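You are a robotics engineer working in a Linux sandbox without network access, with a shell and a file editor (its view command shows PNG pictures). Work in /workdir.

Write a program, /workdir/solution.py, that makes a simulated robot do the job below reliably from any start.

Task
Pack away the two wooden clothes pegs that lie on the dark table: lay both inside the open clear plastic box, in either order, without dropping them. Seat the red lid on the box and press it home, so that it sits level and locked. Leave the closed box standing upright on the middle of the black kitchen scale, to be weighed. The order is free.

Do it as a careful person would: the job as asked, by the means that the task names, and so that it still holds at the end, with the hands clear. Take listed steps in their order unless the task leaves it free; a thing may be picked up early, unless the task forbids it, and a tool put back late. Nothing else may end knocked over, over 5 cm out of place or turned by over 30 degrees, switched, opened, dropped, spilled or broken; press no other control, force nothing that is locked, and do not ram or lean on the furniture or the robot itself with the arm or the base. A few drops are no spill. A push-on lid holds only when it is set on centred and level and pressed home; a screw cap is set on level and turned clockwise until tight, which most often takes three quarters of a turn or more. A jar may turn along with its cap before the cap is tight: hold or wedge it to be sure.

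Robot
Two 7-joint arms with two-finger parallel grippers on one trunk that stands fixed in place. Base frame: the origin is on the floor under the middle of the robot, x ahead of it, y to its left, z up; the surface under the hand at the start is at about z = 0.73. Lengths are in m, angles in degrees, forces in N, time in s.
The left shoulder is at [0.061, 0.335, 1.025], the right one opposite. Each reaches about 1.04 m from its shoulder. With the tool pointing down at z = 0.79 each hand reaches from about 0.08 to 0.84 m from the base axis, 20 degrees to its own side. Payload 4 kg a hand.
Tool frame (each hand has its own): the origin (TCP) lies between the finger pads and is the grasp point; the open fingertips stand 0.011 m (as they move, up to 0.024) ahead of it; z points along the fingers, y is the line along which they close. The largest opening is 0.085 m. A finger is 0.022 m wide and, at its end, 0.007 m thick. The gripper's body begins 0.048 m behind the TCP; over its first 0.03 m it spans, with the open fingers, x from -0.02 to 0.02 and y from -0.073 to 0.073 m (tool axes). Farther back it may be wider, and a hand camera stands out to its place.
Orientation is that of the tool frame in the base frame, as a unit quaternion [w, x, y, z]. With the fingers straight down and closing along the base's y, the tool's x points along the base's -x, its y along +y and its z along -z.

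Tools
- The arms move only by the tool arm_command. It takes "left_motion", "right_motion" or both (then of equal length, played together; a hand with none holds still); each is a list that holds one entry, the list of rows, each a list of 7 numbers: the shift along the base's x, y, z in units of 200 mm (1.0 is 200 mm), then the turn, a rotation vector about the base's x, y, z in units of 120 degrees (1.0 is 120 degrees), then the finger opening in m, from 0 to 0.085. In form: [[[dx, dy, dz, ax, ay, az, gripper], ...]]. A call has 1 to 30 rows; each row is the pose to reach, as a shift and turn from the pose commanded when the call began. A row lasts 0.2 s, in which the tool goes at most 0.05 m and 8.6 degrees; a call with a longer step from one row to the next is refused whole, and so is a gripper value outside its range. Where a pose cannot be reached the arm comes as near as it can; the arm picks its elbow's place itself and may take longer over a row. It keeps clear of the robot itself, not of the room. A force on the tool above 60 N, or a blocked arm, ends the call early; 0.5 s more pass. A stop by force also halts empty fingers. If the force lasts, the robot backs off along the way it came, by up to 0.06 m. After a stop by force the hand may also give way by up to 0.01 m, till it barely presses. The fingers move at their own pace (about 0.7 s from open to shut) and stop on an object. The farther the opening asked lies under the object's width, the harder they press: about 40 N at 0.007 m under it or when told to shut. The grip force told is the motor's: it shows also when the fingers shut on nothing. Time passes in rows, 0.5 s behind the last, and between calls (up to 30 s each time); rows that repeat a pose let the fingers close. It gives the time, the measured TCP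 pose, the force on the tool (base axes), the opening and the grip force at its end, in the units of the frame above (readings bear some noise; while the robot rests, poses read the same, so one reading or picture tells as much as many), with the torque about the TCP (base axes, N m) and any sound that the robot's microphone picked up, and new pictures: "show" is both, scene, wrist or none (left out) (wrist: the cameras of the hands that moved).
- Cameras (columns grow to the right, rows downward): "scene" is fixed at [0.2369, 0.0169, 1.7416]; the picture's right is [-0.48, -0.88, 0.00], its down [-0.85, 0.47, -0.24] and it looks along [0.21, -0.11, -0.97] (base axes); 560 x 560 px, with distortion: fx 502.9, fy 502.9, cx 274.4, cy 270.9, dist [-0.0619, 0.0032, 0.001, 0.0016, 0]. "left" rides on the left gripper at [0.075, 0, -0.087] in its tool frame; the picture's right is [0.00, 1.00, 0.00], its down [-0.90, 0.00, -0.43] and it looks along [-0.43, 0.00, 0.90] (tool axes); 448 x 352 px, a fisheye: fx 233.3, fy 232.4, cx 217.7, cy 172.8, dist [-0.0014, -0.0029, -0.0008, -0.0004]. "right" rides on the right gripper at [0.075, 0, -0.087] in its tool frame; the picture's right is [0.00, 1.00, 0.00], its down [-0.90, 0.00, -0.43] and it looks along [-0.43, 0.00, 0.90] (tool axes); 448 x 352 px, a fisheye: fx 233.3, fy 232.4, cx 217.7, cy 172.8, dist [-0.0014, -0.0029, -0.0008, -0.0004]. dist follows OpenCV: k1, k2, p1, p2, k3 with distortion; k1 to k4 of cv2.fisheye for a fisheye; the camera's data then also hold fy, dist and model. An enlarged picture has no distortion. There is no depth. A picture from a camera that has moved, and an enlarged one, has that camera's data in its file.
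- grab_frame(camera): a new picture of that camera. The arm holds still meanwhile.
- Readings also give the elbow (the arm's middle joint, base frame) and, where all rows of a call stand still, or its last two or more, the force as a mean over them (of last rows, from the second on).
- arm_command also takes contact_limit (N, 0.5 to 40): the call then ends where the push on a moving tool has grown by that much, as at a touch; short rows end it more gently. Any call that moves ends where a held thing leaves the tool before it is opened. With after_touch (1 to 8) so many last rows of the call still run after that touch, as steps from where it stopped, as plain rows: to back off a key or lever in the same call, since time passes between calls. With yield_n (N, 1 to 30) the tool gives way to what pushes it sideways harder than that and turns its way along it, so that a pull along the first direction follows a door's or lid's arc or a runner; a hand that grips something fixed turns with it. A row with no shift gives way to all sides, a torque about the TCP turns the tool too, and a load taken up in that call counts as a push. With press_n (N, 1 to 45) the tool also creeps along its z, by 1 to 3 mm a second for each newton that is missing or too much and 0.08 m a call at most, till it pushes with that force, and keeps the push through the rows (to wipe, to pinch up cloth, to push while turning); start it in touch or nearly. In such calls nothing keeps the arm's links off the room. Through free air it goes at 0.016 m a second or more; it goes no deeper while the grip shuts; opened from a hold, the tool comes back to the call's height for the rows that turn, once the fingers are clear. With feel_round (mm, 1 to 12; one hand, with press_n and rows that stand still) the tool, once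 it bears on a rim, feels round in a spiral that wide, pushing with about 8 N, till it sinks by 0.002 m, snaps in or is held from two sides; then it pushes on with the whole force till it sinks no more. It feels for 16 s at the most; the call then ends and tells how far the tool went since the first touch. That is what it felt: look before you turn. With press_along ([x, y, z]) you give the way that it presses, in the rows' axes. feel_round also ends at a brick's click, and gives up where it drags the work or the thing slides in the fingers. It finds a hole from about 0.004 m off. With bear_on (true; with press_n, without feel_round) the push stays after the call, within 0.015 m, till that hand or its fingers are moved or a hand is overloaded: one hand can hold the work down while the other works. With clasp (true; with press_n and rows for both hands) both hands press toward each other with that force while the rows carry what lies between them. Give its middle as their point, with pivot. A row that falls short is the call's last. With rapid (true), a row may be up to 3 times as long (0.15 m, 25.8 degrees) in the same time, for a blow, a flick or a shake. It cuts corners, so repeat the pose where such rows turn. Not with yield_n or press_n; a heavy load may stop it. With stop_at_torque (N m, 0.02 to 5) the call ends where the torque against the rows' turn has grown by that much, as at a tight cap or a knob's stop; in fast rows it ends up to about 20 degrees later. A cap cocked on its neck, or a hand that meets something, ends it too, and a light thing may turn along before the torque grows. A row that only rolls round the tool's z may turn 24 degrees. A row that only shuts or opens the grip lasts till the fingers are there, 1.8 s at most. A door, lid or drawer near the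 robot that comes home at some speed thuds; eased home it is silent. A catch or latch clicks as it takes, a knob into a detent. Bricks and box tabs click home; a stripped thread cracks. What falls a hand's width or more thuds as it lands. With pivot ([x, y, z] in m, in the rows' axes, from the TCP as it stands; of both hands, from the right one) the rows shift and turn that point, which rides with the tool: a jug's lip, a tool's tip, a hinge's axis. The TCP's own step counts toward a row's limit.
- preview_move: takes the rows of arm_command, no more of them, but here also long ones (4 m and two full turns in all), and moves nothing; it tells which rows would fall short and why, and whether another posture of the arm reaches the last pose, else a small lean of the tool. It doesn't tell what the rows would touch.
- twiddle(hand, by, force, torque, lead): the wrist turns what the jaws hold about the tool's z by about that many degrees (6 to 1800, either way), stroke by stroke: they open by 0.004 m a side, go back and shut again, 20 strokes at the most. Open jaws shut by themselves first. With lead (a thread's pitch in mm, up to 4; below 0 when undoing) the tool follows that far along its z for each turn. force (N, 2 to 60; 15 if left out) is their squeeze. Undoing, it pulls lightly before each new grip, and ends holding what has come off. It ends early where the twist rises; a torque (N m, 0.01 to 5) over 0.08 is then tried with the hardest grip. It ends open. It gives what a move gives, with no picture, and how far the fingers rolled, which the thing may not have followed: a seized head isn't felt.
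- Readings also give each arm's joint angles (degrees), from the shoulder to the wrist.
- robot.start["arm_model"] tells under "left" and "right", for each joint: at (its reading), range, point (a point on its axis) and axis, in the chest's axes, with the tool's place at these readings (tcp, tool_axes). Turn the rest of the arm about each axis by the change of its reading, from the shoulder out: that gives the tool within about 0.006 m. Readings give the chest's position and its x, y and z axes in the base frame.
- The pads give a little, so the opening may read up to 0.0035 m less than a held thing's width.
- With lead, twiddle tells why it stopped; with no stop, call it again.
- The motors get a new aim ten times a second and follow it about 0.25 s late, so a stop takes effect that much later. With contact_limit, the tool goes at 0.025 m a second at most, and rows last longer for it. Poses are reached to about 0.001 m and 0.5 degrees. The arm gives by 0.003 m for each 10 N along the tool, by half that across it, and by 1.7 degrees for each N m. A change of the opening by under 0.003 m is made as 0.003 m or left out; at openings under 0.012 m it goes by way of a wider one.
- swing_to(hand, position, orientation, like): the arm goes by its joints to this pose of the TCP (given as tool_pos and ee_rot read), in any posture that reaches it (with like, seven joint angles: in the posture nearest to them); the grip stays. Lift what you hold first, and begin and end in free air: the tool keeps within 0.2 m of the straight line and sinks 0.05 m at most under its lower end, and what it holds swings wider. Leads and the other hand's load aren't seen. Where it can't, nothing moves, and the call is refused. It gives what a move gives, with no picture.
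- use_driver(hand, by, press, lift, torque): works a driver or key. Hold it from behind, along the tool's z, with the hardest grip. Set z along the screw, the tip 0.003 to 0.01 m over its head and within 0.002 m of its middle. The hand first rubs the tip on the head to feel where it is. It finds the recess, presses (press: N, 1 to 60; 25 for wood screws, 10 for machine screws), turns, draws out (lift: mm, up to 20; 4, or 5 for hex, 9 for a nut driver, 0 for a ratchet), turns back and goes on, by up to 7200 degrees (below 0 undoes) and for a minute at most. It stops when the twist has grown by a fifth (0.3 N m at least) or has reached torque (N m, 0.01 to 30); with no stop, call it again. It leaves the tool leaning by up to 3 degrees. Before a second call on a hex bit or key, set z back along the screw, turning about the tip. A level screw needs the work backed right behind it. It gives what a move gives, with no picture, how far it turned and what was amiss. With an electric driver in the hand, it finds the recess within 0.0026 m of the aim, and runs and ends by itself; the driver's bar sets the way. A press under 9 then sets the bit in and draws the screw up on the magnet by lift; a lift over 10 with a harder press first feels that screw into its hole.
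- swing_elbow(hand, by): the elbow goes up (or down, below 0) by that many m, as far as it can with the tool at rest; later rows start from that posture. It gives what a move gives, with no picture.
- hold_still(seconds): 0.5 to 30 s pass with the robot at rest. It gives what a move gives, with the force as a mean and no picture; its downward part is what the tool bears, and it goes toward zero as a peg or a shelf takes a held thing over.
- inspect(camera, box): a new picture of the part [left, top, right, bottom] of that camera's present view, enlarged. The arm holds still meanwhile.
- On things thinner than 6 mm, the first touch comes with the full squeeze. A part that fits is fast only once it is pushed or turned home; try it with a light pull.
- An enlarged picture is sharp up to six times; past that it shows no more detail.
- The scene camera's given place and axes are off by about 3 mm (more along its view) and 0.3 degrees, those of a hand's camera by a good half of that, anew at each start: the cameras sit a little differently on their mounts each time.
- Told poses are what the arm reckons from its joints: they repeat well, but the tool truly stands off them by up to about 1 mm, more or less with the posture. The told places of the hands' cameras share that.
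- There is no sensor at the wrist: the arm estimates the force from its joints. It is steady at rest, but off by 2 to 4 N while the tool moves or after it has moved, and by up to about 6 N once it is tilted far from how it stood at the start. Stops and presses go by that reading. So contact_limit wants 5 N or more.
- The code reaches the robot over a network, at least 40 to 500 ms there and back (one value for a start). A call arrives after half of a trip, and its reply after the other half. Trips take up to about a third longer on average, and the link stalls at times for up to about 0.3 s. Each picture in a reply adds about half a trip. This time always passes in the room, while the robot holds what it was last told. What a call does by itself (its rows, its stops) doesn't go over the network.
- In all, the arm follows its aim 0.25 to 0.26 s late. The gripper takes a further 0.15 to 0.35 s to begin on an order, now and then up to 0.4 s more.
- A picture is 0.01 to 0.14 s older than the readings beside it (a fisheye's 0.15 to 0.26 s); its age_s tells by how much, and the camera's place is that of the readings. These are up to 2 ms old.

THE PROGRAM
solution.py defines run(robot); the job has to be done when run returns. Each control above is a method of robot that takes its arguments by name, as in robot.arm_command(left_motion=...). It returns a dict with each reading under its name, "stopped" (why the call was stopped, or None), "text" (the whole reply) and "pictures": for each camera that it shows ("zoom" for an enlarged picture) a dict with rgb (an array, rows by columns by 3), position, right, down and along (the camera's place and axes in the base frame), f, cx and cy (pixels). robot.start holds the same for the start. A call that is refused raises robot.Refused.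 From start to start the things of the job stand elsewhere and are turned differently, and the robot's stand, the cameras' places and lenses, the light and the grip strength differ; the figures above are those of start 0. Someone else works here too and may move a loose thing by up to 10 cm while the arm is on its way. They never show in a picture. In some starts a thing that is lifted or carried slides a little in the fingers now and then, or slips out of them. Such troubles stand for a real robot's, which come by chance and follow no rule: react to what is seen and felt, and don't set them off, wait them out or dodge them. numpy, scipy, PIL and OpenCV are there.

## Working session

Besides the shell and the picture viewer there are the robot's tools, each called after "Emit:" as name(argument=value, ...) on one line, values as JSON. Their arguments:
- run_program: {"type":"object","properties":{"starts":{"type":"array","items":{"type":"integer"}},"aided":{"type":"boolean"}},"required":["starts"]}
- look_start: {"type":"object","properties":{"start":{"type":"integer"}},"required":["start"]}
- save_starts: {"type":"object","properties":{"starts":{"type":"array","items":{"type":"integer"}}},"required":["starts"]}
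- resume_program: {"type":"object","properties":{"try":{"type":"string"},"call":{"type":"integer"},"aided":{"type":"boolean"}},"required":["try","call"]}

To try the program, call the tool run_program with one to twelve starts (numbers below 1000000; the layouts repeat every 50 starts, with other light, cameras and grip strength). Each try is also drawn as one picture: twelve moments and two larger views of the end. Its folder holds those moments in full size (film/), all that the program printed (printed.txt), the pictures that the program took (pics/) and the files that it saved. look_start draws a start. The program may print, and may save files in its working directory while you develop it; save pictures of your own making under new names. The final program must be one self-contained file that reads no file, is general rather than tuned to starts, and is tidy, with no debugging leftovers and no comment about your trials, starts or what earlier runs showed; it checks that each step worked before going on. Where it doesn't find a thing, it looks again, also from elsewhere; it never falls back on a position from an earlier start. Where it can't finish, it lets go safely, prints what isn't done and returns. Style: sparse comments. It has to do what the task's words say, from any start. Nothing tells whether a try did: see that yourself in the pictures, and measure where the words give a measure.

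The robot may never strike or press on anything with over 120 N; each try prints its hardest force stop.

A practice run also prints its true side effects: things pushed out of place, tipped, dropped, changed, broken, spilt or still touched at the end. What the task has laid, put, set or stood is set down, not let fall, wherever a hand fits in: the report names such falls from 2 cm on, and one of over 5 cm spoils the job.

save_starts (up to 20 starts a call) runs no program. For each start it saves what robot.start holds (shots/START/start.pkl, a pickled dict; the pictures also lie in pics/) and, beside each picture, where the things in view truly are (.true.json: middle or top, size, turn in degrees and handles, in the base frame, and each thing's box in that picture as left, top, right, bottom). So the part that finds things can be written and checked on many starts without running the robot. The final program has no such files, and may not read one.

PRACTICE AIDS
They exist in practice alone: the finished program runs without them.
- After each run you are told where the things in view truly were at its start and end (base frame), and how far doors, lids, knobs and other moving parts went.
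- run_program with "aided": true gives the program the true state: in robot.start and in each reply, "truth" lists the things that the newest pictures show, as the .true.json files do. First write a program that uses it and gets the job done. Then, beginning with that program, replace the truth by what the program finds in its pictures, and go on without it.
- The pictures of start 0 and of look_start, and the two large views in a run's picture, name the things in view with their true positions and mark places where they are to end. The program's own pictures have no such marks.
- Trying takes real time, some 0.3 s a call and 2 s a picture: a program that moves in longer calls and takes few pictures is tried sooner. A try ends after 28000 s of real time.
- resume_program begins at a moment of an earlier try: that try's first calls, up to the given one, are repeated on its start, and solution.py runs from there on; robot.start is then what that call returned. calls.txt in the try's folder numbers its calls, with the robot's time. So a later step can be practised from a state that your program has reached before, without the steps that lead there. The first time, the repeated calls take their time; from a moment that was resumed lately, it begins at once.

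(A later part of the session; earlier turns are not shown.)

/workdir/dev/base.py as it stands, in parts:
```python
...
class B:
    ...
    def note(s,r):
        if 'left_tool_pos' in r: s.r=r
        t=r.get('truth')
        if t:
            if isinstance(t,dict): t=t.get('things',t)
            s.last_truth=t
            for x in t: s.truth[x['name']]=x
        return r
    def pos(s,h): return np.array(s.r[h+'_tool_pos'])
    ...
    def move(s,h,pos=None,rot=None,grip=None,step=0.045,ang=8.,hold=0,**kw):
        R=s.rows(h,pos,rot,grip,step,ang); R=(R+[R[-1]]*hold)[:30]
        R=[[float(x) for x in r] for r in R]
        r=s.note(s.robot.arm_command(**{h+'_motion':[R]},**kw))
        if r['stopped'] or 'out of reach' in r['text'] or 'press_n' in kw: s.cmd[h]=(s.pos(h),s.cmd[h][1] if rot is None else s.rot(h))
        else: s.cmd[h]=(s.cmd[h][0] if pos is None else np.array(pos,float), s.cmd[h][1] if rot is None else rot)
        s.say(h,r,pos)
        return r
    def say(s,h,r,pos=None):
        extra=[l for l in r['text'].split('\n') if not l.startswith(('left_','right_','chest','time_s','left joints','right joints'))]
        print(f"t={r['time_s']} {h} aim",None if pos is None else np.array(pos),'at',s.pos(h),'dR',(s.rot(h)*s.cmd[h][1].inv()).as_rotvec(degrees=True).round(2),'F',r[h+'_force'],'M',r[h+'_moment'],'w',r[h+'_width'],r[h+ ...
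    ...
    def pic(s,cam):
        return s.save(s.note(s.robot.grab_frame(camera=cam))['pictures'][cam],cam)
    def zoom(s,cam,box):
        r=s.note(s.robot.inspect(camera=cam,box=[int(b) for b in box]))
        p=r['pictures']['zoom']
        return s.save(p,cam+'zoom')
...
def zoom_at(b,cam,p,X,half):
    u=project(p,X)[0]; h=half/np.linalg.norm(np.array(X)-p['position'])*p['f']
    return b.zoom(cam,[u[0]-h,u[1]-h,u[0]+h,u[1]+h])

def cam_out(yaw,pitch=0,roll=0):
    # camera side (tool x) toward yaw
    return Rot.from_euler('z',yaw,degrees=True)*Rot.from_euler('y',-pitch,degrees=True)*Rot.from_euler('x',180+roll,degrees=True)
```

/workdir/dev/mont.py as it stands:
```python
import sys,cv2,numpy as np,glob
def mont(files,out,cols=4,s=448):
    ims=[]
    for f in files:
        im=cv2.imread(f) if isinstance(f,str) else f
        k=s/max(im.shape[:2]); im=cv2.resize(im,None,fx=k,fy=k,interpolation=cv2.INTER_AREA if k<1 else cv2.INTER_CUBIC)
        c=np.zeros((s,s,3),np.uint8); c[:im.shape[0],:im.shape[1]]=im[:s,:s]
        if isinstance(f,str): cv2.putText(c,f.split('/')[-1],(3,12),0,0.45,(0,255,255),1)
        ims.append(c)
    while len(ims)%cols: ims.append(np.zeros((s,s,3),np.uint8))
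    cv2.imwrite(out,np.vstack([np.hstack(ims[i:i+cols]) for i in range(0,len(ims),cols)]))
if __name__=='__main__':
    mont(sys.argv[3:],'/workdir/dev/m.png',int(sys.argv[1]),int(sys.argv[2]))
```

```bash
cd /workdir && cut -c1-230 runs/007_start1/printed.txt | head -48
```

```text
gles: [-47.0, 38.7, -88.8, 93.1, 38.8, 86.8, 135.9]
right_elbow: [0.2271, -0.527, 1.3568]
chest position: [-0.0001, -0.0, 1.0249]
chest axes: [[1.0, -0.0004, 0.0], [0.0004, 1.0, 0.0], [0.0, 0.0, 1.0]]
t=3.8 left aim [0.35 0.35 1.05] at [0.3528 0.3174 1.0459] dR [0. 0. 0.] F [2.0, 1.4, -1.3] M [-0.16, 0.44, 0.01] w 0.0851 0.0 J [-41.7, 65.4, -132.5, 106.8, 49.6, 117.3, 175.4] ['left hand out of reach, approached as far as the ar
: 0.0851
right_grip_force: 0.0
right_joint angles: [-47.0, 38.7, -88.8, 93.1, 38.8, 86.7, 135.9]
right_elbow: [0.2271, -0.527, 1.3568]
left joints allow a turn about the tool's z of: [0.0, -360.0]
chest position: [-0.0001, -0.0, 1.0249]
chest axes: [[1.0, 0.0, 0.0], [0.0, 1.0, 0.0], [0.0, 0.0, 1.0]]
t=4.6 left aim [0.3  0.5  1.05] at [0.3511 0.3173 1.0454] dR [0. 0. 0.] F [1.0, 0.8, -1.5] M [-0.06, 0.27, -0.02] w 0.0851 0.0 J [-41.4, 65.2, -132.3, 107.0, 49.3, 117.5, 175.5] ['left hand out of reach, approached as far as the a
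t=7.6 right aim [ 0.4  -0.35  1.05] at [ 0.3999 -0.3493  1.0501] dR [-0.16  0.   -0.16] F [-0.3, 0.2, 1.0] M [-0.12, 0.02, 0.04] w 0.0851 0.1 J [-61.3, 16.5, -73.1, 98.9, 16.3, 76.7, 75.0] []
t=10.9 right aim [ 0.3  -0.42  1.05] at [ 0.2998 -0.4198  1.0506] dR [0.11 0.   0.  ] F [-0.6, 1.3, 0.3] M [-0.15, 0.04, 0.02] w 0.0851 0.0 J [-87.0, -10.5, -54.2, 110.5, -8.8, 75.9, 35.4] []
t=14.3 right aim [ 0.54   -0.2059  0.88  ] at [ 0.5402 -0.2063  0.8807] dR [-0.17 -0.19 -0.29] F [-1.0, 0.7, -0.3] M [-0.08, -0.08, 0.06] w 0.0405 0.0 J [-15.8, 46.5, -54.0, 89.4, 40.5, 65.3, -4.6] []
t=16.4 right aim [ 0.54   -0.2059  0.797 ] at [ 0.5396 -0.206   0.7978] dR [-0.19  0.17  0.28] F [-0.3, 0.6, -0.6] M [-0.19, 0.1, 0.01] w 0.0405 0.0 J [-13.4, 53.2, -48.9, 93.7, 46.9, 55.8, -8.9] []
t=18.4 right aim None at [ 0.5405 -0.2062  0.7988] dR [-0.49 -0.32  0.07] F [-0.2, -0.1, 3.8] M [-0.42, -0.18, 0.12] w 0.0079 33.6 J [-13.2, 52.8, -48.6, 93.9, 47.3, 55.6, -9.4] []
   TRUE kit box [0.568, -0.236, 0.761] 43.0 1 [0.73, 0.792]
t=20.6 right aim [ 0.54   -0.2059  0.84  ] at [ 0.5401 -0.2059  0.8398] dR [-0.15  0.06  0.18] F [-0.3, 0.0, -1.5] M [0.03, 0.1, -0.06] w 0.0073 33.8 J [-14.5, 49.5, -51.2, 91.8, 43.1, 60.3, -6.1] []
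   TRUE kit box [0.566, -0.234, 0.798] 43.0 6 [0.763, 0.833]
t=23.8 right aim [0.42   0.0725 0.84  ] at [0.4202 0.0731 0.84  ] dR [ 0.11 -0.34  0.23] F [-1.0, -0.2, 0.5] M [0.0, -0.22, -0.01] w 0.0073 33.8 J [27.1, 49.3, -39.1, 82.3, 33.7, 60.1, -73.2] []
t=26.9 right aim [0.42   0.0725 0.81  ] at [0.4203 0.0733 0.8225] dR [-0.46 -0.11  0.34] F [-1.0, -0.4, 0.7] M [0.02, 0.06, -0.02] w 0.0073 33.9 J [27.9, 50.8, -37.9, 82.5, 34.2, 58.8, -73.4] ["stopped in row 12 (right hand): the 
   TRUE kit box [0.421, 0.034, 0.781] 0.0 5 [0.747, 0.816]
t=28.7 right aim None at [0.4205 0.0728 0.822 ] dR [0.   0.   0.23] F [-0.2, -0.5, -0.5] M [-0.11, 0.21, -0.03] w 0.0299 0.0 J [27.5, 50.7, -38.0, 83.0, 34.1, 58.1, -73.3] []
t=29.9 right aim [0.42   0.0725 0.9   ] at [0.4197 0.0721 0.9005] dR [ 0.11 -0.11  0.34] F [-1.0, 0.7, -0.1] M [-0.08, 0.05, 0.08] w 0.0299 0.1 J [26.7, 44.6, -40.2, 78.4, 29.4, 67.4, -69.6] []
   TRUE kit box [0.421, 0.034, 0.778] 0.0 0 [0.748, 0.809]
t=34.1 right aim [ 0.581 -0.375  0.87 ] at [ 0.5812 -0.3749  0.87  ] dR [-0.07 -0.09 -0.03] F [-0.6, -1.3, 0.5] M [0.37, -0.01, 0.03] w 0.04 0.0 J [-38.0, 58.4, -69.4, 83.9, 55.4, 75.9, 68.3] []
t=37.0 right aim [ 0.581  -0.375   0.7555] at [ 0.5812 -0.3761  0.7555] dR [-0.07 -0.09 -0.03] F [-1.3, -1.4, 0.9] M [0.12, -0.04, 0.19] w 0.04 0.1 J [-36.3, 67.0, -61.8, 88.9, 64.0, 64.6, 63.2] []
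t=39.0 right aim None at [ 0.5812 -0.3761  0.7555] dR [-0.07 -0.09 -0.03] F [-1.3, -1.4, 0.9] M [0.13, -0.04, 0.17] w 0.0 25.6 J [-36.3, 67.0, -61.8, 88.9, 64.0, 64.6, 63.2] []
t=41.2 right aim [ 0.581 -0.375  0.86 ] at [ 0.5805 -0.3757  0.8606] dR [-0.05 -0.25 -0.03] F [-0.6, 1.7, 1.3] M [-0.23, -0.04, -0.05] w 0.0 25.1 J [-37.9, 58.5, -68.0, 84.8, 55.4, 74.2, 68.3] []
t=44.8 right aim [0.421 0.034 0.86 ] at [0.4213 0.0335 0.8602] dR [ 0.    0.11 -0.11] F [-1.6, -1.0, -0.3] M [0.19, -0.11, -0.06] w 0.0 25.4 J [21.1, 45.6, -42.2, 87.1, 33.4, 60.4, -71.7] []
t=46.4 right aim [0.421 0.034 0.81 ] at [0.4206 0.0338 0.8102] dR [0.23 0.23 0.11] F [0.4, 0.0, 1.1] M [-0.06, -0.03, 0.11] w 0.0 25.8 J [22.6, 49.3, -39.0, 90.0, 35.9, 53.7, -73.5] []
t=50.9 right aim [0.421 0.034 0.77 ] at [0.4208 0.0334 0.7768] dR [ 0.23  0.23 -0.  ] F [-1.7, 0.4, 0.8] M [-0.01, -0.22, 0.02] w 0.0 25.9 J [23.4, 52.3, -37.3, 91.2, 38.4, 49.9, -75.4] ["stopped in row 19 (right hand): the force 
   TRUE clothes peg [0.36, -0.086, 0.735] -165.0 0 [0.73, 0.74]
   TRUE kit box [0.421, 0.033, 0.778] 0.0 0 [0.748, 0.809]
   TRUE clothes peg [0.512, -0.365, 0.735] -82.0 0 [0.73, 0.74]
t=52.4 right aim [0.4208 0.0334 0.7808] at [0.4209 0.0335 0.7815] dR [ 0.23  0.11 -0.  ] F [0.3, -0.1, 0.4] M [0.12, 0.14, 0.07] w 0.0 25.1 J [23.2, 51.8, -37.5, 91.1, 38.1, 50.3, -75.1] []
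t=58.4 right aim None at [0.4212 0.0333 0.7828] dR [-0.23 -0.11  0.  ] F [-0.4, 0.1, 3.1] M [-0.14, -0.03, -0.01] w 0.0099 0.0 J [23.6, 51.8, -37.3, 90.8, 38.1, 50.9, -75.2] []
t=60.4 right aim [0.421 0.034 0.9  ] at [0.421  0.033  0.9001] dR [ 0.   -0.11  0.  ] F [-0.9, 0.2, 0.6] M [0.06, 0.08, 0.04] w 0.018 0.0 J [20.7, 42.4, -43.2, 84.6, 30.6, 65.1, -69.4] []
   TRUE clothes peg [0.36, -0.086, 0.735] -165.0 0 [0.73, 0.74]
   TRUE kit box [0.421, 0.033, 0.778] 0.0 0 [0.748, 0.809]
   TRUE clothes peg [0.512, -0.365, 0.735] -82.0 0 [0.73, 0.74]
t=63.8 right aim [ 0.3  -0.42  1.05] at [ 0.3    -0.4207  1.0508] dR [ 0.   -0.23  0.11] F [-0.4, 1.1, 0.2] M [-0.18, 0.03, -0.07] w 0.018 0.1 J [-57.6, -6.8, -31.6, 110.9, -3.8, 74.8, 27.2] []
t=65.3 left aim [0.36  0.273 0.86 ] at [0.3501 0.3164 1.0435] dR [0. 0. 0.] F [1.1, 0.7, -1.9] M [0.06, 0.26, 0.02] w 0.0352 0.0 J [-41.2, 65.4, -132.3, 107.5, 49.3, 117.3, 175.6] ['left hand out of reach, approached as far as the
t=68.7 left aim [0.36  0.273 0.775] at [0.3596 0.2736 0.7745] dR [0.15 0.17 0.  ] F [0.5, 1.9, -2.7] M [-0.39, 0.11, 0.07] w 0.0352 0.1 J [-34.9, 89.6, -101.0, 131.2, 82.4, 98.1, 164.9] []
t=71.1 left aim [0.36  0.273 0.76 ] at [0.3605 0.2731 0.7694] dR [0. 0. 0.] F [0.8, 0.6, 0.1] M [-0.1, 0.26, 0.07] w 0.0352 0.1 J [-34.8, 90.7, -100.7, 131.2, 83.5, 98.5, 164.9] ["stopped in row 9 (left hand): the force on the too
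t=72.0 left aim [0.3605 0.2731 0.7709] at [0.3602 0.2734 0.7708] dR [0. 0. 0.] F [1.9, 1.1, -1.4] M [-0.12, 0.38, -0.02] w 0.0352 0.0 J [-34.8, 90.5, -100.9, 131.3, 83.2, 98.5, 164.8] []
```

```bash
cd /workdir && cut -c1-190 runs/007_start1/printed.txt | sed -n 49,62p; ls runs/007_start1/pics/*.png | grep -v scene | tr '\n' ' '; python3 dev/mont.py 4 448 $(ls runs/007_start1/pics/*.png | grep -v -e 000_ -e scene | head -12)
```

```text
t=74.0 left aim None at [0.3602 0.2734 0.7708] dR [0. 0. 0.] F [1.9, 1.1, -1.4] M [-0.12, 0.38, -0.02] w 0.0 25.7 J [-34.8, 90.5, -100.9, 131.3, 83.2, 98.5, 164.8] []
   TRUE lid [0.36, 0.23, 0.738] 180.0 0 [0.73, 0.747]
t=76.4 left aim [0.36   0.273  0.8658] at [0.3602 0.2732 0.8665] dR [0. 0. 0.] F [-0.5, 1.1, -1.5] M [-0.14, 0.02, -0.04] w 0.0 25.8 J [-35.4, 78.8, -111.9, 125.9, 67.9, 100.6, 167.0] []
   TRUE lid [0.36, 0.23, 0.738] 180.0 0 [0.73, 0.747]
t=78.1 left aim [0.421  0.0762 0.8658] at [0.3705 0.2333 0.8656] dR [0. 0. 0.] F [0.3, 0.9, -1.4] M [-0.15, 0.22, 0.01] w 0.0 26.1 J [-21.6, 90.6, -122.5, 122.7, 71.7, 117.4, 175.5] ['left h
   TRUE kit box [0.421, 0.033, 0.778] 0.0 0 [0.748, 0.809]
   TRUE lid [0.36, 0.23, 0.738] 180.0 0 [0.73, 0.747]
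t=84.2 left aim [0.421  0.0762 0.8308] at [0.4056 0.1196 0.8411] dR [ 0.07 -0.09  0.57] F [0.2, 1.6, -1.7] M [-0.18, 0.2, 0.03] w 0.0 25.3 J [-5.7, 93.9, -117.4, 109.9, 84.0, 117.2, 175.7] [
   TRUE kit box [0.421, 0.033, 0.778] 0.0 0 [0.748, 0.809]
   TRUE lid [0.36, 0.23, 0.738] 180.0 0 [0.73, 0.747]
t=86.4 left aim None at [0.4056 0.1198 0.8411] dR [ 0.07 -0.09  0.57] F [0.1, 1.6, -1.7] M [-0.18, 0.2, 0.03] w 0.0348 0.0 J [-5.7, 93.8, -117.4, 110.0, 84.0, 117.2, 175.7] []
t=87.5 left aim [0.421  0.0762 0.8808] at [0.4111 0.0978 0.8614] dR [ 0.2  -0.43  1.06] F [2.7, 2.2, -0.7] M [-0.29, 0.45, -0.09] w 0.0348 0.1 J [-2.8, 90.8, -117.4, 106.0, 83.3, 117.0, 175.
   TRUE kit box [0.421, 0.033, 0.778] 0.0 0 [0.748, 0.809]
   TRUE lid [0.36, 0.23, 0.738] 180.0 0 [0.73, 0.747]
runs/007_start1/pics/000_left.png runs/007_start1/pics/000_right.png runs/007_start1/pics/008_right.png runs/007_start1/pics/009_zoom.png runs/007_start1/pics/014_right.png runs/007_start1/pics/024_right.png runs/007_start1/pics/025_zoom.png runs/007_start1/pics/029_right.png runs/007_start1/pics/033_right.png runs/007_start1/pics/037_right.png runs/007_start1/pics/039_zoom.png runs/007_start1/pics/053_left.png runs/007_start1/pics/056_left.png runs/007_start1/pics/059_left.png runs/007_start1/pics/064_zoom.png runs/007_start1/pics/074_zoom.png 
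```

View /workdir/dev/m.png

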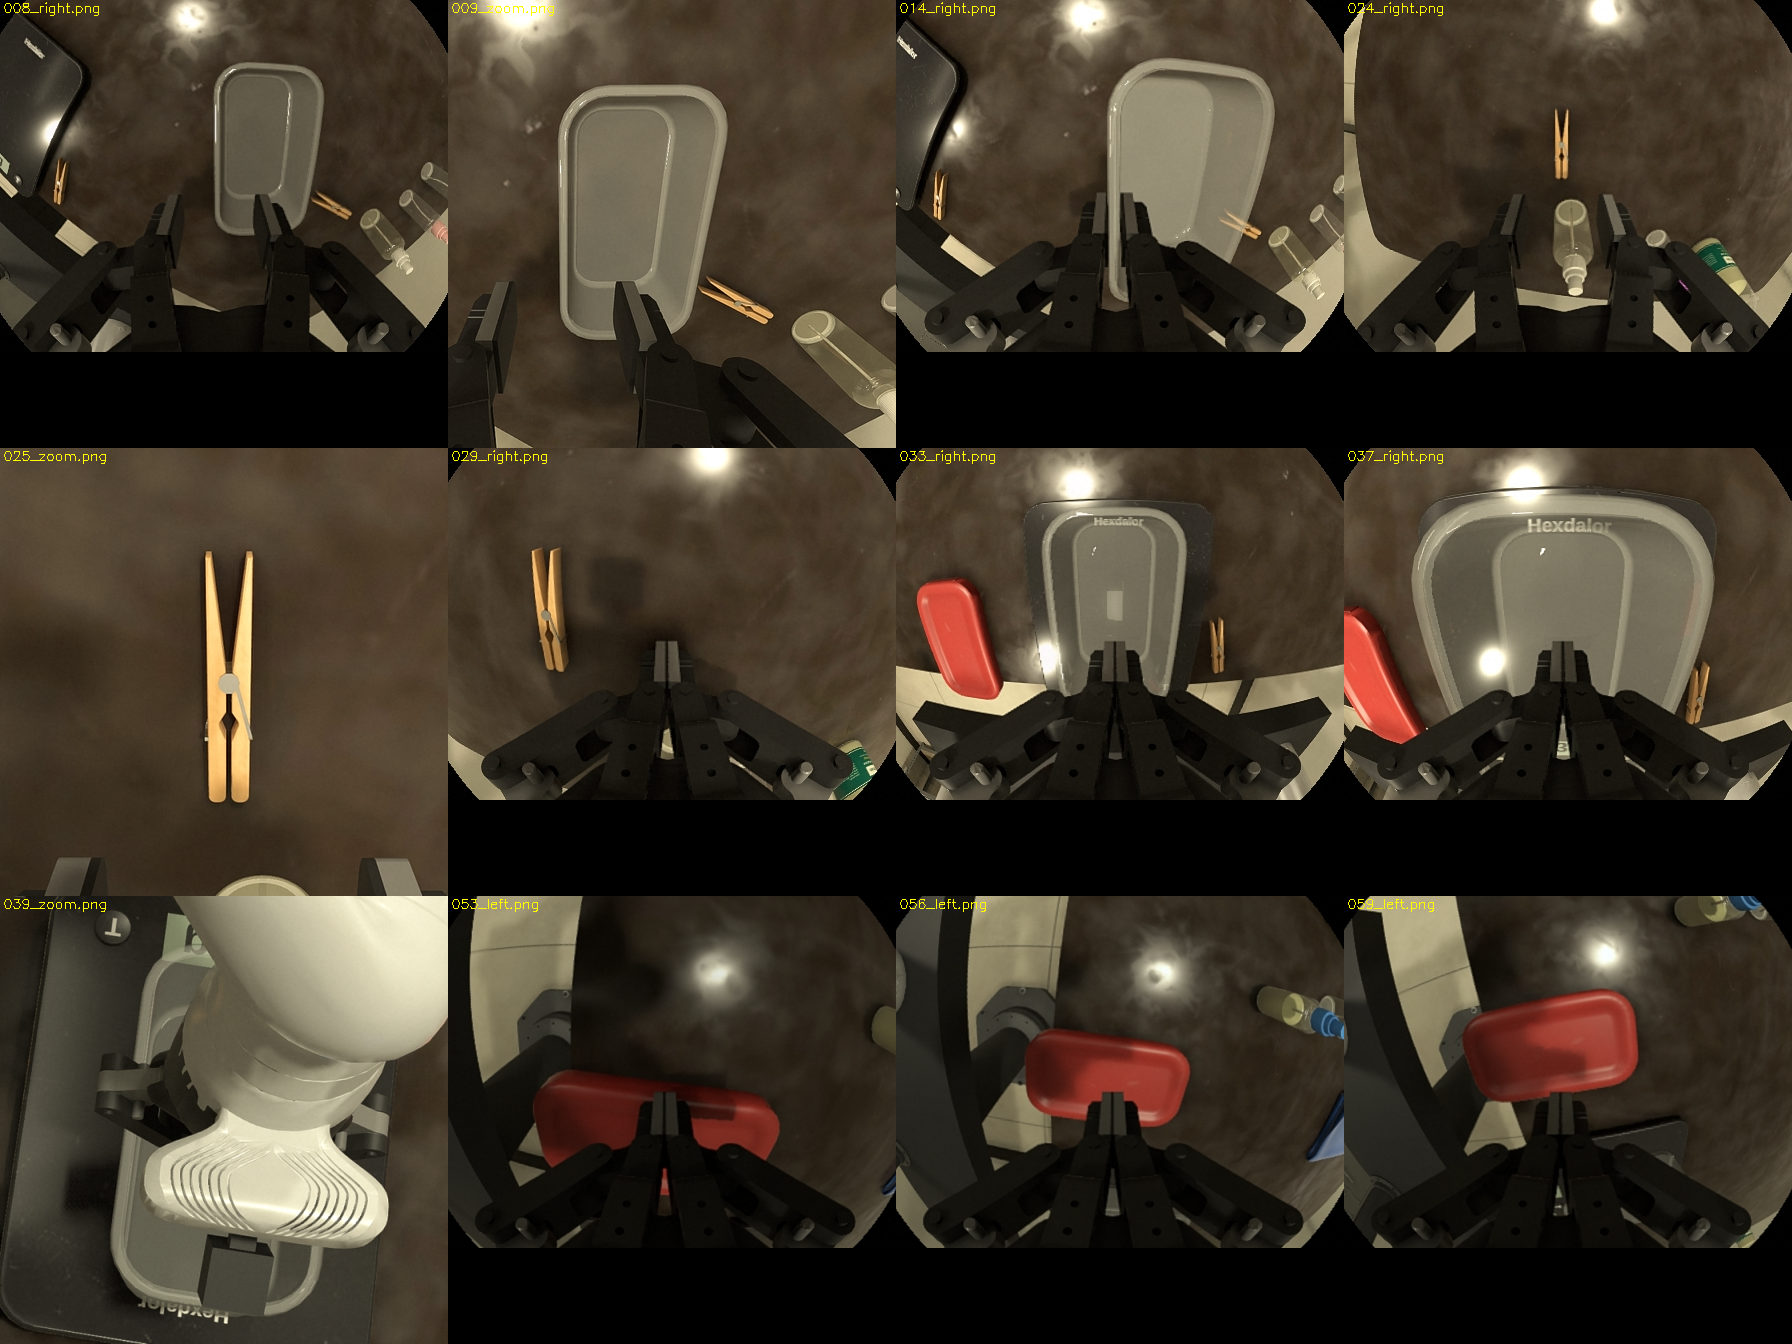

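```bash
cd /workdir && sed -n 15,22p runs/007_start1/calls.txt | cut -c1-150; cat > dev/e1.py <<'E'
def run(robot):
    b=B(robot)
    def tr(n):
        p=b.pic('scene')
        for t in b.last_truth:
            if t['name'] in n: print('   TRUE',t['name'],t['centre'],t['yaw'],t['tilt'],t['foot_top_z'])
        return p
    def swing(h,pos,R,like):
        q=R.as_quat()
        r=b.note(robot.swing_to(hand=h,position=pos,orientation=[q[3],q[0],q[1],q[2]],like=like)); b.cmd[h]=(np.array(pos),R); b.say(h,r,pos)
    b.move('right',[0.3,-0.42,1.05],cam_out(0))
    swing('left',[0.36,0.3,1.0],cam_out(0),[0,10,0,110,0,60,0])
    tr(['kit box','lid'])
    L=np.array(b.truth['lid']['centre']); X=np.array(b.truth['kit box']['centre']); yaw=b.truth['kit box']['yaw']
    G=L+[0,0.043,0]
    b.move('left',[G[0],G[1],0.86],cam_out(0),grip=0.035)
    b.move('left',[G[0],G[1],0.775],step=0.02)
    b.move('left',[G[0],G[1],0.76],step=0.001,contact_limit=5)
    b.move('left',b.cmd['left'][0]+[0,0,0.0015])
    b.move('left',grip=0,hold=3)
    p=b.pic('left');tr(['lid'])
    z=b.pos('left')[2]
    b.move('left',[G[0],G[1],z+0.095],step=0.015)
    p=b.pic('left');tr(['lid'])
    a=np.radians(yaw); n=np.array([-np.sin(a),np.cos(a),0])
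    off=b.pos('left')-b.truth['lid']['centre']; G=X+off[1]*n
    b.move('left',[G[0],G[1],z+0.095],cam_out(yaw),step=0.02)
    p=b.pic('left');tr(['lid','kit box'])
    b.move('left',[G[0],G[1],z+0.06],step=0.0015,contact_limit=5)
    p=tr(['lid','kit box']); zoom_at(b,'scene',p,X,0.1)
    b.move('left',grip=0.035,hold=2)
    b.move('left',[G[0],G[1],z+0.11])
    p=tr(['lid','kit box'])
    b.move('left',[X[0],X[1],z+0.09],grip=0,hold=3)
    b.move('left',[X[0],X[1],z+0.06],step=0.0015,contact_limit=5)
    b.move('left',hold=10,press_n=15)
    b.move('left',hold=10,press_n=30)
    b.move('left',[X[0],X[1],z+0.2])
    p=tr(['lid','kit box']); zoom_at(b,'scene',p,X,0.1)
    print(' '*2500)
E
cat dev/base.py dev/e1.py > solution.py
```

```text
15 26.9 s arm_command
16 27.0 s grab_frame
17 28.7 s arm_command
18 29.9 s arm_command
19 30.0 s grab_frame
20 34.1 s arm_command
21 34.2 s grab_frame
22 34.4 s inspect
```

Emit:
resume_program(try="007_start1", call=19, aided=true)

```text
start 1: the program ran to its end; ended at 81 s after 29 calls; force stops 0; side effects: none; picture: runs/008_start1/film.png
truly, at the start (base frame, m): clothes peg middle [0.36, -0.086, 0.735], turned -165.0 degrees; kit box middle [0.569, -0.237, 0.76], turned 43.0 degrees; clothes peg middle [0.581, -0.375, 0.735], turned -76.0 degrees; kitchen scale pan top [0.42, 0.03, 0.748], turned -90.0 degrees; kitchen scale middle [0.402, 0.03, 0.739], turned -90.0 degrees; kitchen scale tare button middle [0.316, -0.025, 0.749], slid to -0.0 (shut 0.0, open 0.002); white spray button middle [0.612, -0.455, 0.839], slid to -0.0 (shut 0.0, open 0.005); white spray head middle [0.612, -0.455, 0.807], turned 70.0 degrees; lid middle [0.36, 0.23, 0.738], turned 180.0 degrees; white-topped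 spray bottle middle [0.612, -0.455, 0.777], turned 70.0 degrees; pink spray button middle [0.682, -0.482, 0.837], slid to -0.0 (shut 0.0, open 0.005); dip tube of the white head middle [0.612, -0.451, 0.756], turned to -0.1 degrees (shut -32.0, open 32.0); pink spray head middle [0.682, -0.482, 0.805], turned -140.0 degrees; purple spray button middle [0.739, -0.473, 0.837], slid to -0.0 (shut 0.0, open 0.005); blue spray button middle [0.522, 0.35, 0.837], slid to -0.0 (shut 0.0, open 0.005); pink-topped spray bottle middle [0.682, -0.482, 0.776], turned -140.0 degrees
truly, at the end (base frame, m): clothes peg middle [0.36, -0.086, 0.735], turned -165.0 degrees; kit box middle [0.421, 0.034, 0.778], turned 0.0 degrees; clothes peg middle [0.581, -0.375, 0.735], turned -76.0 degrees; kitchen scale pan top [0.42, 0.03, 0.748], turned -90.0 degrees; lid middle [0.421, 0.034, 0.807], turned 180.0 degrees; kitchen scale middle [0.402, 0.03, 0.739], turned -90.0 degrees; kitchen scale tare button middle [0.316, -0.025, 0.749], slid to -0.0 (shut 0.0, open 0.002); blue spray button middle [0.522, 0.35, 0.837], slid to -0.0 (shut 0.0, open 0.005); blue spray head middle [0.522, 0.35, 0.805], turned 0.0 degrees; white spray button middle [0.612, -0.455, 0.839], slid to -0.0 (shut 0.0, open 0.005); blue-topped spray bottle middle [0.522, 0.35, 0.776], turned 0.0 degrees; white spray head middle [0.612, -0.455, 0.807], turned 70.0 degrees; dip tube of the blue head middle [0.522, 0.354, 0.756], turned to -0.1 degrees (shut -32.0, open 32.0); green spray button middle [0.632, 0.37, 0.839], slid to -0.0 (shut 0.0, open 0.005); green spray head middle [0.632, 0.37, 0.807], turned -120.0 degrees; white-topped spray bottle middle [0.612, -0.455, 0.777], turned 70.0 degrees
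truly, parts that move: kitchen scale tare button slides from 0 (shut) to 2 (open) mm: -0 at the start, -0 to -0 on the way, -0 at the end; white spray button slides from 0 (shut) to 5 (open) mm: -0 at the start, -0 to -0 on the way, -0 at the end; pink spray button slides from 0 (shut) to 5 (open) mm: -0 at the start, -0 to -0 on the way, -0 at the end; dip tube of the white head turns from -32 (shut) to 32 (open) degrees: -0.1 at the start, -0.1 to -0.1 on the way, -0.1 at the end; purple spray button slides from 0 (shut) to 5 (open) mm: -0 at the start, -0 to -0 on the way, -0 at the end; blue spray button slides from 0 (shut) to 5 (open) mm: -0 at the start, -0 to -0 on the way, -0 at the end; green spray button slides from 0 (shut) to 5 (open) mm: -0 at the start, -0 to -0 on the way, -0 at the end; dip tube of the green head turns from -32 (shut) to 32 (open) degrees: -0.1 at the start, -0.1 to -0.1 on the way, -0.1 at the end
```

```bash
cd /workdir && d=$(ls -d runs/* | tail -1); sed 's/J \[[^]]*\]//' $d/printed.txt | cut -c1-330; python3 dev/mont.py 3 448 $(ls $d/pics/*.png | grep -v -e 000_ -e scene | tail -5)
```

```text
t=34.0 right aim [ 0.3  -0.42  1.05] at [ 0.3007 -0.4199  1.05  ] dR [ 0.    0.11 -0.23] F [-0.5, 0.1, 0.0] M [0.07, 0.0, 0.03] w 0.0299 0.1  []
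t=43.9 left aim [0.36 0.3  1.  ] at [0.3601 0.2997 0.9997] dR [ 0.    0.23 -0.23] F [1.4, 1.9, -2.2] M [-0.24, 0.38, -0.01] w 0.0851 0.0  []
   TRUE kit box [0.421, 0.034, 0.778] 0.0 0 [0.748, 0.809]
   TRUE lid [0.36, 0.23, 0.738] 180.0 0 [0.73, 0.747]
t=46.0 left aim [0.36  0.273 0.86 ] at [0.36   0.2732 0.8598] dR [ 0.11 -0.   -0.23] F [0.3, 0.9, -0.1] M [-0.12, 0.08, -0.06] w 0.0352 0.2  []
t=47.7 left aim [0.36  0.273 0.775] at [0.3595 0.2732 0.7746] dR [ 0.23  0.11 -0.23] F [1.3, 1.5, -1.7] M [-0.24, 0.3, 0.05] w 0.0352 0.1  []
t=50.9 left aim [0.36  0.273 0.76 ] at [0.3601 0.273  0.7656] dR [ 0.11 -0.   -0.23] F [0.5, 0.9, 1.2] M [0.0, 0.21, 0.0] w 0.0352 0.1  ["stopped in row 13 (left hand): the force on the tool changed by as much as was asked; the commanded pose now lies on the row's line, as far along as the tool got"]
t=51.7 left aim [0.3601 0.273  0.7671] at [0.3599 0.2729 0.7667] dR [ 0.23 -0.   -0.23] F [0.2, 1.1, -0.6] M [-0.02, 0.28, -0.05] w 0.0352 0.1  []
t=53.7 left aim None at [0.3599 0.2728 0.767 ] dR [ 0.23 -0.   -0.23] F [-0.3, 1.3, -0.3] M [-0.06, 0.21, -0.03] w 0.0121 33.1  []
   TRUE lid [0.36, 0.23, 0.738] 180.0 0 [0.73, 0.747]
t=56.2 left aim [0.36  0.273 0.862] at [0.3596 0.2729 0.8618] dR [ 0.11 -0.   -0.23] F [0.2, 1.8, -0.2] M [-0.18, 0.1, 0.02] w 0.0121 33.5  []
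   TRUE lid [0.359, 0.23, 0.834] 180.0 0 [0.825, 0.842]
t=59.5 left aim [0.421  0.0769 0.862 ] at [0.4206 0.077  0.8615] dR [-0.11 -0.   -0.23] F [2.3, 1.9, -0.9] M [-0.24, 0.52, 0.12] w 0.0121 34.1  []
   TRUE kit box [0.421, 0.034, 0.778] 0.0 0 [0.748, 0.809]
   TRUE lid [0.42, 0.033, 0.834] 180.0 0 [0.825, 0.843]
t=64.7 left aim [0.421  0.0769 0.827 ] at [0.4214 0.0771 0.837 ] dR [-0.11 -0.   -0.23] F [1.8, 0.1, 0.3] M [0.01, 0.32, -0.01] w 0.0121 34.2  ["stopped in row 21 (left hand): the force on the tool changed by as much as was asked; the commanded pose now lies on the row's line, as far along as the tool got"]
   TRUE kit box [0.421, 0.034, 0.778] 0.0 0 [0.748, 0.809]
   TRUE lid [0.421, 0.034, 0.809] 180.0 0 [0.8, 0.817]
t=66.7 left aim None at [0.4214 0.0771 0.8369] dR [-0.11 -0.   -0.23] F [1.9, -0.2, -1.1] M [-0.05, 0.31, -0.02] w 0.0348 0.0  []
t=67.5 left aim [0.421  0.0769 0.877 ] at [0.4203 0.0762 0.8763] dR [-0.23 -0.23 -0.23] F [0.9, 0.5, -2.9] M [-0.11, 0.12, -0.14] w 0.0348 0.0  []
   TRUE kit box [0.421, 0.034, 0.778] 0.0 0 [0.748, 0.809]
   TRUE lid [0.421, 0.034, 0.809] 180.0 0 [0.8, 0.817]
t=69.3 left aim [0.421 0.034 0.857] at [0.4202 0.0339 0.8564] dR [-0.11 -0.11 -0.23] F [0.3, 1.7, -2.1] M [-0.35, 0.17, 0.07] w 0.0 27.2  []
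t=73.5 left aim [0.421 0.034 0.827] at [0.4211 0.0335 0.8363] dR [-0.11 -0.11 -0.23] F [0.6, 2.0, -1.0] M [-0.32, 0.17, 0.09] w 0.0 23.7  ["stopped in row 18 (left hand): the force on the tool changed by as much as was asked; the commanded pose now lies on the row's line, as far along as the tool got"]
t=76.3 left aim None at [0.4212 0.0332 0.8347] dR [-0.34 -0.34 -0.23] F [-1.3, 2.9, 15.8] M [-0.15, 0.14, 0.03] w 0.0 23.6  ['heard: snap']
t=79.1 left aim None at [0.4218 0.0327 0.8343] dR [-0.34 -0.34 -0.23] F [-4.7, 6.1, 31.2] M [-0.09, 0.26, 0.04] w 0.0 24.1  []
t=80.5 left aim [0.421 0.034 0.967] at [0.419  0.0345 0.9507] dR [-0.23 -0.11 -0.23] F [1.7, 0.8, -0.8] M [-0.19, 0.36, -0.02] w 0.0 27.2  []
   TRUE kit box [0.421, 0.034, 0.778] 0.0 0 [0.748, 0.809]
   TRUE lid [0.421, 0.034, 0.807] 180.0 0 [0.799, 0.816]
                                                                                                                                                                                                                                                                                                                                          
```

View /workdir/dev/m.png

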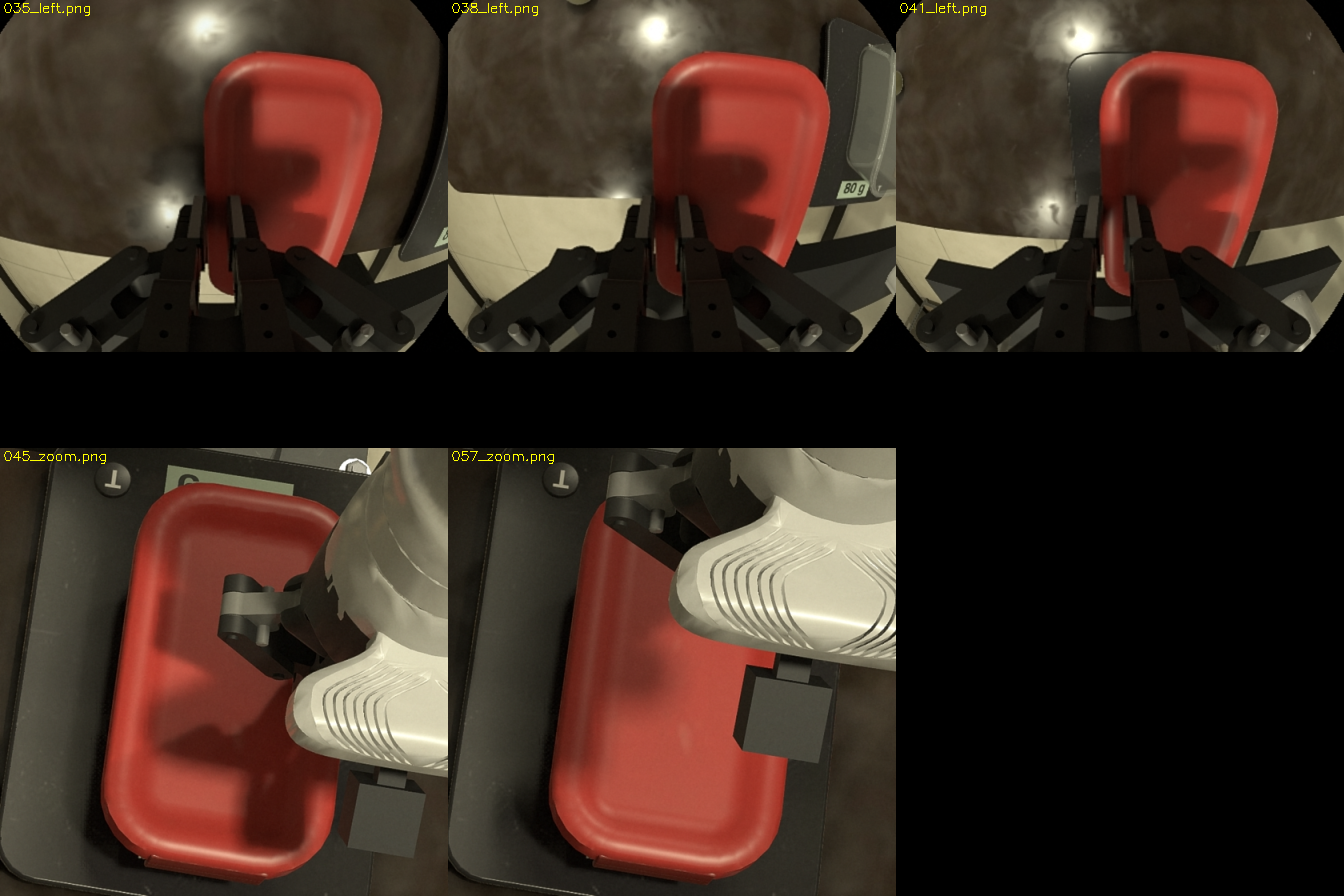

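```bash
cd /workdir && cat > dev/e1.py <<'E'
def run(robot):
    b=B(robot)
    def tr(n):
        p=b.pic('scene')
        for t in b.last_truth:
            if t['name'] in n: print('##   TRUE',t['name'],t['centre'],t['yaw'],t['tilt'],t['foot_top_z'])
        return p
    def swing(h,pos,R,like):
        q=R.as_quat()
        r=b.note(robot.swing_to(hand=h,position=pos,orientation=[q[3],q[0],q[1],q[2]],like=like)); b.cmd[h]=(np.array(pos),R); b.say(h,r,pos)
    X=np.array([0.421,0.0337,0.778])
    for a,w,dx in [(0,0.016,0),(30,0.016,0.02),(40,0.016,0.02),(50,0.016,0.02),(60,0.016,0.02),(90,0.016,0),(90,0.077,0)]:
        b.move('right',[X[0]+dx,X[1],0.85],cam_out(a),grip=w,hold=2)
        b.move('right',[X[0]+dx,X[1],0.795])
        b.move('right',[X[0]+dx,X[1],0.76],step=0.002,contact_limit=5)
        print('## fit',a,w,b.pos('right'))
        b.move('right',[X[0]+dx,X[1],0.85])
    b.move('right',[0.3,-0.42,1.05],cam_out(0))
    swing('left',[0.36,0.3,1.0],cam_out(0),[0,10,0,110,0,60,0])
    tr(['kit box','lid'])
    L=np.array(b.truth['lid']['centre']); X=np.array(b.truth['kit box']['centre']); yaw=b.truth['kit box']['yaw']
    G=L+[0,-0.043,0]
    b.move('left',[G[0],G[1],0.86],cam_out(0),grip=0.035)
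    b.move('left',[G[0],G[1],0.775],step=0.02)
    b.move('left',[G[0],G[1],0.76],step=0.001,contact_limit=5)
    b.move('left',b.cmd['left'][0]+[0,0,0.001])
    b.move('left',grip=0,hold=3)
    z=b.pos('left')[2]
    b.move('left',[G[0],G[1],z+0.09],step=0.015)
    b.move('left',[X[0],X[1]+0.065,z+0.09],step=0.015)
    p=b.pic('left'); b.zoom('left',[0,0,260,260]); b.zoom('left',[188,0,448,260]); b.zoom('left',[48,0,400,352])
    for dx,dy,a in [(0,0,0),(0,0.002,0),(0,-0.002,0),(0.002,0,0),(0,0.0035,0),(0,-0.0035,0),(0.0035,0,0),(0,0,2),(0,0.005,0),(0,-0.005,0),(0.005,0,0)]:
        tr(['lid','kit box']); X=np.array(b.truth['kit box']['centre']); yaw=b.truth['kit box']['yaw']
        G=X+[dx,dy,0]+Rot.from_euler('z',yaw+a,degrees=True).apply([0,-0.043,0])
        b.move('left',[G[0],G[1],z+0.09],cam_out(yaw+a),step=0.02)
        b.move('left',[G[0],G[1],z+0.06],step=0.0015,contact_limit=5)
        print('## lid',dx,dy,a,b.pos('left'),b.r['left_width'],b.r['left_moment'])
        tr(['lid','kit box'])
        b.move('left',[G[0],G[1],z+0.09])
    print(' '*2500)
E
cat dev/base.py dev/e1.py > solution.py
```

```text
(no output)
```

Emit:
resume_program(try="007_start1", call=19, aided=true)

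```text
start 1: the program ran to its end; ended at 158 s after 97 calls; force stops 0; side effects: kit box/cap is still touched; picture: runs/009_start1/film.png
truly, at the start (base frame, m): clothes peg middle [0.36, -0.086, 0.735], turned -165.0 degrees; kit box middle [0.569, -0.237, 0.76], turned 43.0 degrees; clothes peg middle [0.581, -0.375, 0.735], turned -76.0 degrees; kitchen scale pan top [0.42, 0.03, 0.748], turned -90.0 degrees; kitchen scale middle [0.402, 0.03, 0.739], turned -90.0 degrees; kitchen scale tare button middle [0.316, -0.025, 0.749], slid to -0.0 (shut 0.0, open 0.002); white spray button middle [0.612, -0.455, 0.839], slid to -0.0 (shut 0.0, open 0.005); white spray head middle [0.612, -0.455, 0.807], turned 70.0 degrees; lid middle [0.36, 0.23, 0.738], turned 180.0 degrees; white-topped spray bottle middle [0.612, -0.455, 0.777], turned 70.0 degrees; pink spray button middle [0.682, -0.482, 0.837], slid to -0.0 (shut 0.0, open 0.005); dip tube of the white head middle [0.612, -0.451, 0.756], turned to -0.1 degrees (shut -32.0, open 32.0); pink spray head middle [0.682, -0.482, 0.805], turned -140.0 degrees; purple spray button middle [0.739, -0.473, 0.837], slid to -0.0 (shut 0.0, open 0.005); blue spray button middle [0.522, 0.35, 0.837], slid to -0.0 (shut 0.0, open 0.005); pink-topped spray bottle middle [0.682, -0.482, 0.776], turned -140.0 degrees
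truly, at the end (base frame, m): clothes peg middle [0.36, -0.086, 0.735], turned -165.0 degrees; kit box middle [0.42, 0.034, 0.778], turned 0.0 degrees; clothes peg middle [0.581, -0.375, 0.735], turned -76.0 degrees; kitchen scale pan top [0.42, 0.03, 0.748], turned -90.0 degrees; lid middle [0.425, 0.034, 0.83], turned 180.0 degrees; kitchen scale middle [0.402, 0.03, 0.739], turned -90.0 degrees; kitchen scale tare button middle [0.316, -0.025, 0.749], slid to -0.0 (shut 0.0, open 0.002); blue spray button middle [0.522, 0.35, 0.837], slid to -0.0 (shut 0.0, open 0.005); blue spray head middle [0.522, 0.35, 0.805], turned 0.0 degrees; white spray button middle [0.612, -0.455, 0.839], slid to -0.0 (shut 0.0, open 0.005); blue-topped spray bottle middle [0.522, 0.35, 0.776], turned 0.0 degrees; white spray head middle [0.612, -0.455, 0.807], turned 70.0 degrees; dip tube of the blue head middle [0.522, 0.354, 0.756], turned to -0.1 degrees (shut -32.0, open 32.0); white-topped spray bottle middle [0.612, -0.455, 0.777], turned 70.0 degrees; dip tube of the white head middle [0.612, -0.451, 0.756], turned to -0.1 degrees (shut -32.0, open 32.0); green spray button middle [0.632, 0.37, 0.839], slid to -0.0 (shut 0.0, open 0.005)
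truly, parts that move: kitchen scale tare button slides from 0 (shut) to 2 (open) mm: -0 at the start, -0 to -0 on the way, -0 at the end; white spray button slides from 0 (shut) to 5 (open) mm: -0 at the start, -0 to -0 on the way, -0 at the end; pink spray button slides from 0 (shut) to 5 (open) mm: -0 at the start, -0 to -0 on the way, -0 at the end; dip tube of the white head turns from -32 (shut) to 32 (open) degrees: -0.1 at the start, -0.1 to -0.1 on the way, -0.1 at the end; purple spray button slides from 0 (shut) to 5 (open) mm: -0 at the start, -0 to -0 on the way, -0 at the end; blue spray button slides from 0 (shut) to 5 (open) mm: -0 at the start, -0 to -0 on the way, -0 at the end; green spray button slides from 0 (shut) to 5 (open) mm: -0 at the start, -0 to -0 on the way, -0 at the end; dip tube of the green head turns from -32 (shut) to 32 (open) degrees: -0.1 at the start, -0.1 to -0.1 on the way, -0.1 at the end
```

```bash
cd /workdir; d=$(ls -d runs/* | tail -1); grep -e '##' -e heard -e left.the $d/printed.txt | cut -c1-200; python3 dev/mont.py 4 400 $(ls $d/pics/*.png | grep -v -e 000_ -e scene | tail -4)
```

```text
## fit 0 0.016 [0.4208 0.0342 0.7871]
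## fit 30 0.016 [0.4412 0.0327 0.7881]
## fit 40 0.016 [0.441  0.0344 0.7844]
## fit 50 0.016 [0.4408 0.0338 0.7766]
## fit 60 0.016 [0.4415 0.0333 0.7765]
## fit 90 0.016 [0.4208 0.0341 0.7766]
## fit 90 0.077 [0.4208 0.0334 0.7662]
##   TRUE kit box [0.421, 0.034, 0.778] 0.0 0 [0.748, 0.809]
##   TRUE lid [0.36, 0.23, 0.738] 180.0 0 [0.73, 0.747]
##   TRUE kit box [0.421, 0.034, 0.778] 0.0 0 [0.748, 0.809]
##   TRUE lid [0.421, 0.142, 0.828] 180.0 0 [0.82, 0.837]
## lid 0 0 0 [ 0.4211 -0.009   0.8388] 0.0121 [-0.05, 0.31, 0.12]
##   TRUE kit box [0.42, 0.034, 0.779] -1.0 0 [0.748, 0.809]
##   TRUE lid [0.42, 0.034, 0.813] -180.0 4 [0.8, 0.827]
##   TRUE kit box [0.42, 0.035, 0.778] 0.0 0 [0.748, 0.809]
##   TRUE lid [0.42, 0.034, 0.83] 180.0 3 [0.818, 0.843]
## lid 0 0.002 0 [ 0.4205 -0.0067  0.8459] 0.0121 [-0.16, 0.3, -0.13]
##   TRUE kit box [0.42, 0.034, 0.778] 0.0 0 [0.748, 0.809]
##   TRUE lid [0.42, 0.036, 0.819] 180.0 2 [0.808, 0.83]
##   TRUE kit box [0.42, 0.035, 0.778] 0.0 0 [0.748, 0.809]
##   TRUE lid [0.419, 0.038, 0.83] 180.0 2 [0.818, 0.841]
## lid 0 -0.002 0 [ 0.4195 -0.0089  0.8452] 0.0121 [-0.05, 0.08, 0.14]
##   TRUE kit box [0.42, 0.035, 0.779] 0.0 0 [0.748, 0.809]
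##   TRUE lid [0.419, 0.034, 0.818] 180.0 2 [0.807, 0.829]
##   TRUE kit box [0.42, 0.035, 0.778] 0.0 0 [0.748, 0.809]
##   TRUE lid [0.42, 0.032, 0.83] 180.0 2 [0.819, 0.841]
## lid 0.002 0 0 [ 0.4212 -0.0085  0.852 ] 0.0121 [-0.14, 0.09, 0.07]
##   TRUE kit box [0.42, 0.035, 0.778] 0.0 0 [0.748, 0.809]
##   TRUE lid [0.421, 0.034, 0.826] 180.0 3 [0.813, 0.838]
##   TRUE kit box [0.42, 0.035, 0.778] 0.0 0 [0.748, 0.809]
##   TRUE lid [0.423, 0.035, 0.831] 180.0 2 [0.819, 0.842]
## lid 0 0.0035 0 [ 0.4212 -0.0051  0.8457] 0.0121 [-0.2, 0.26, -0.06]
##   TRUE kit box [0.42, 0.035, 0.778] 0.0 0 [0.748, 0.809]
##   TRUE lid [0.421, 0.037, 0.819] 180.0 1 [0.808, 0.829]
##   TRUE kit box [0.42, 0.035, 0.778] 0.0 0 [0.748, 0.809]
##   TRUE lid [0.419, 0.039, 0.829] 180.0 2 [0.818, 0.841]
## lid 0 -0.0035 0 [ 0.4198 -0.011   0.8439] 0.0121 [0.04, 0.16, 0.02]
##   TRUE kit box [0.42, 0.035, 0.778] 0.0 0 [0.748, 0.809]
##   TRUE lid [0.42, 0.032, 0.818] 180.0 3 [0.806, 0.829]
##   TRUE kit box [0.42, 0.035, 0.778] 0.0 0 [0.748, 0.809]
##   TRUE lid [0.42, 0.031, 0.831] 180.0 3 [0.82, 0.842]
## lid 0.0035 0 0 [ 0.4232 -0.0075  0.8506] 0.0121 [-0.19, 0.02, -0.13]
##   TRUE kit box [0.42, 0.035, 0.778] 0.0 0 [0.748, 0.809]
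##   TRUE lid [0.423, 0.035, 0.825] 180.0 4 [0.81, 0.84]
##   TRUE kit box [0.42, 0.035, 0.778] 0.0 0 [0.748, 0.809]
##   TRUE lid [0.423, 0.034, 0.83] 180.0 4 [0.815, 0.845]
## lid 0 0 2 [ 0.4221 -0.0082  0.8464] 0.0121 [-0.02, 0.04, 0.05]
##   TRUE kit box [0.42, 0.035, 0.778] 0.0 0 [0.748, 0.809]
##   TRUE lid [0.42, 0.034, 0.819] -178.0 1 [0.808, 0.83]
##   TRUE kit box [0.42, 0.035, 0.778] 0.0 0 [0.748, 0.809]
##   TRUE lid [0.419, 0.035, 0.829] -178.0 2 [0.817, 0.84]
## lid 0 0.005 0 [ 0.4201 -0.0031  0.8463] 0.0121 [0.11, 0.05, 0.04]
##   TRUE kit box [0.42, 0.035, 0.778] 0.0 0 [0.748, 0.809]
##   TRUE lid [0.42, 0.039, 0.819] 180.0 2 [0.808, 0.83]
##   TRUE kit box [0.42, 0.035, 0.778] 0.0 0 [0.748, 0.809]
##   TRUE lid [0.419, 0.04, 0.829] 180.0 2 [0.818, 0.841]
## lid 0 -0.005 0 [ 0.4197 -0.0132  0.8459] 0.0121 [-0.07, 0.06, 0.08]
##   TRUE kit box [0.42, 0.035, 0.778] 0.0 0 [0.748, 0.809]
##   TRUE lid [0.419, 0.029, 0.819] 180.0 2 [0.808, 0.83]
##   TRUE kit box [0.42, 0.035, 0.778] 0.0 0 [0.748, 0.809]
##   TRUE lid [0.419, 0.03, 0.83] 180.0 2 [0.819, 0.841]
## lid 0.005 0 0 [ 0.4242 -0.0076  0.852 ] 0.0121 [0.15, 0.19, 0.0]
##   TRUE kit box [0.42, 0.034, 0.778] 0.0 0 [0.748, 0.809]
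##   TRUE lid [0.424, 0.035, 0.825] 180.0 2 [0.813, 0.837]
```

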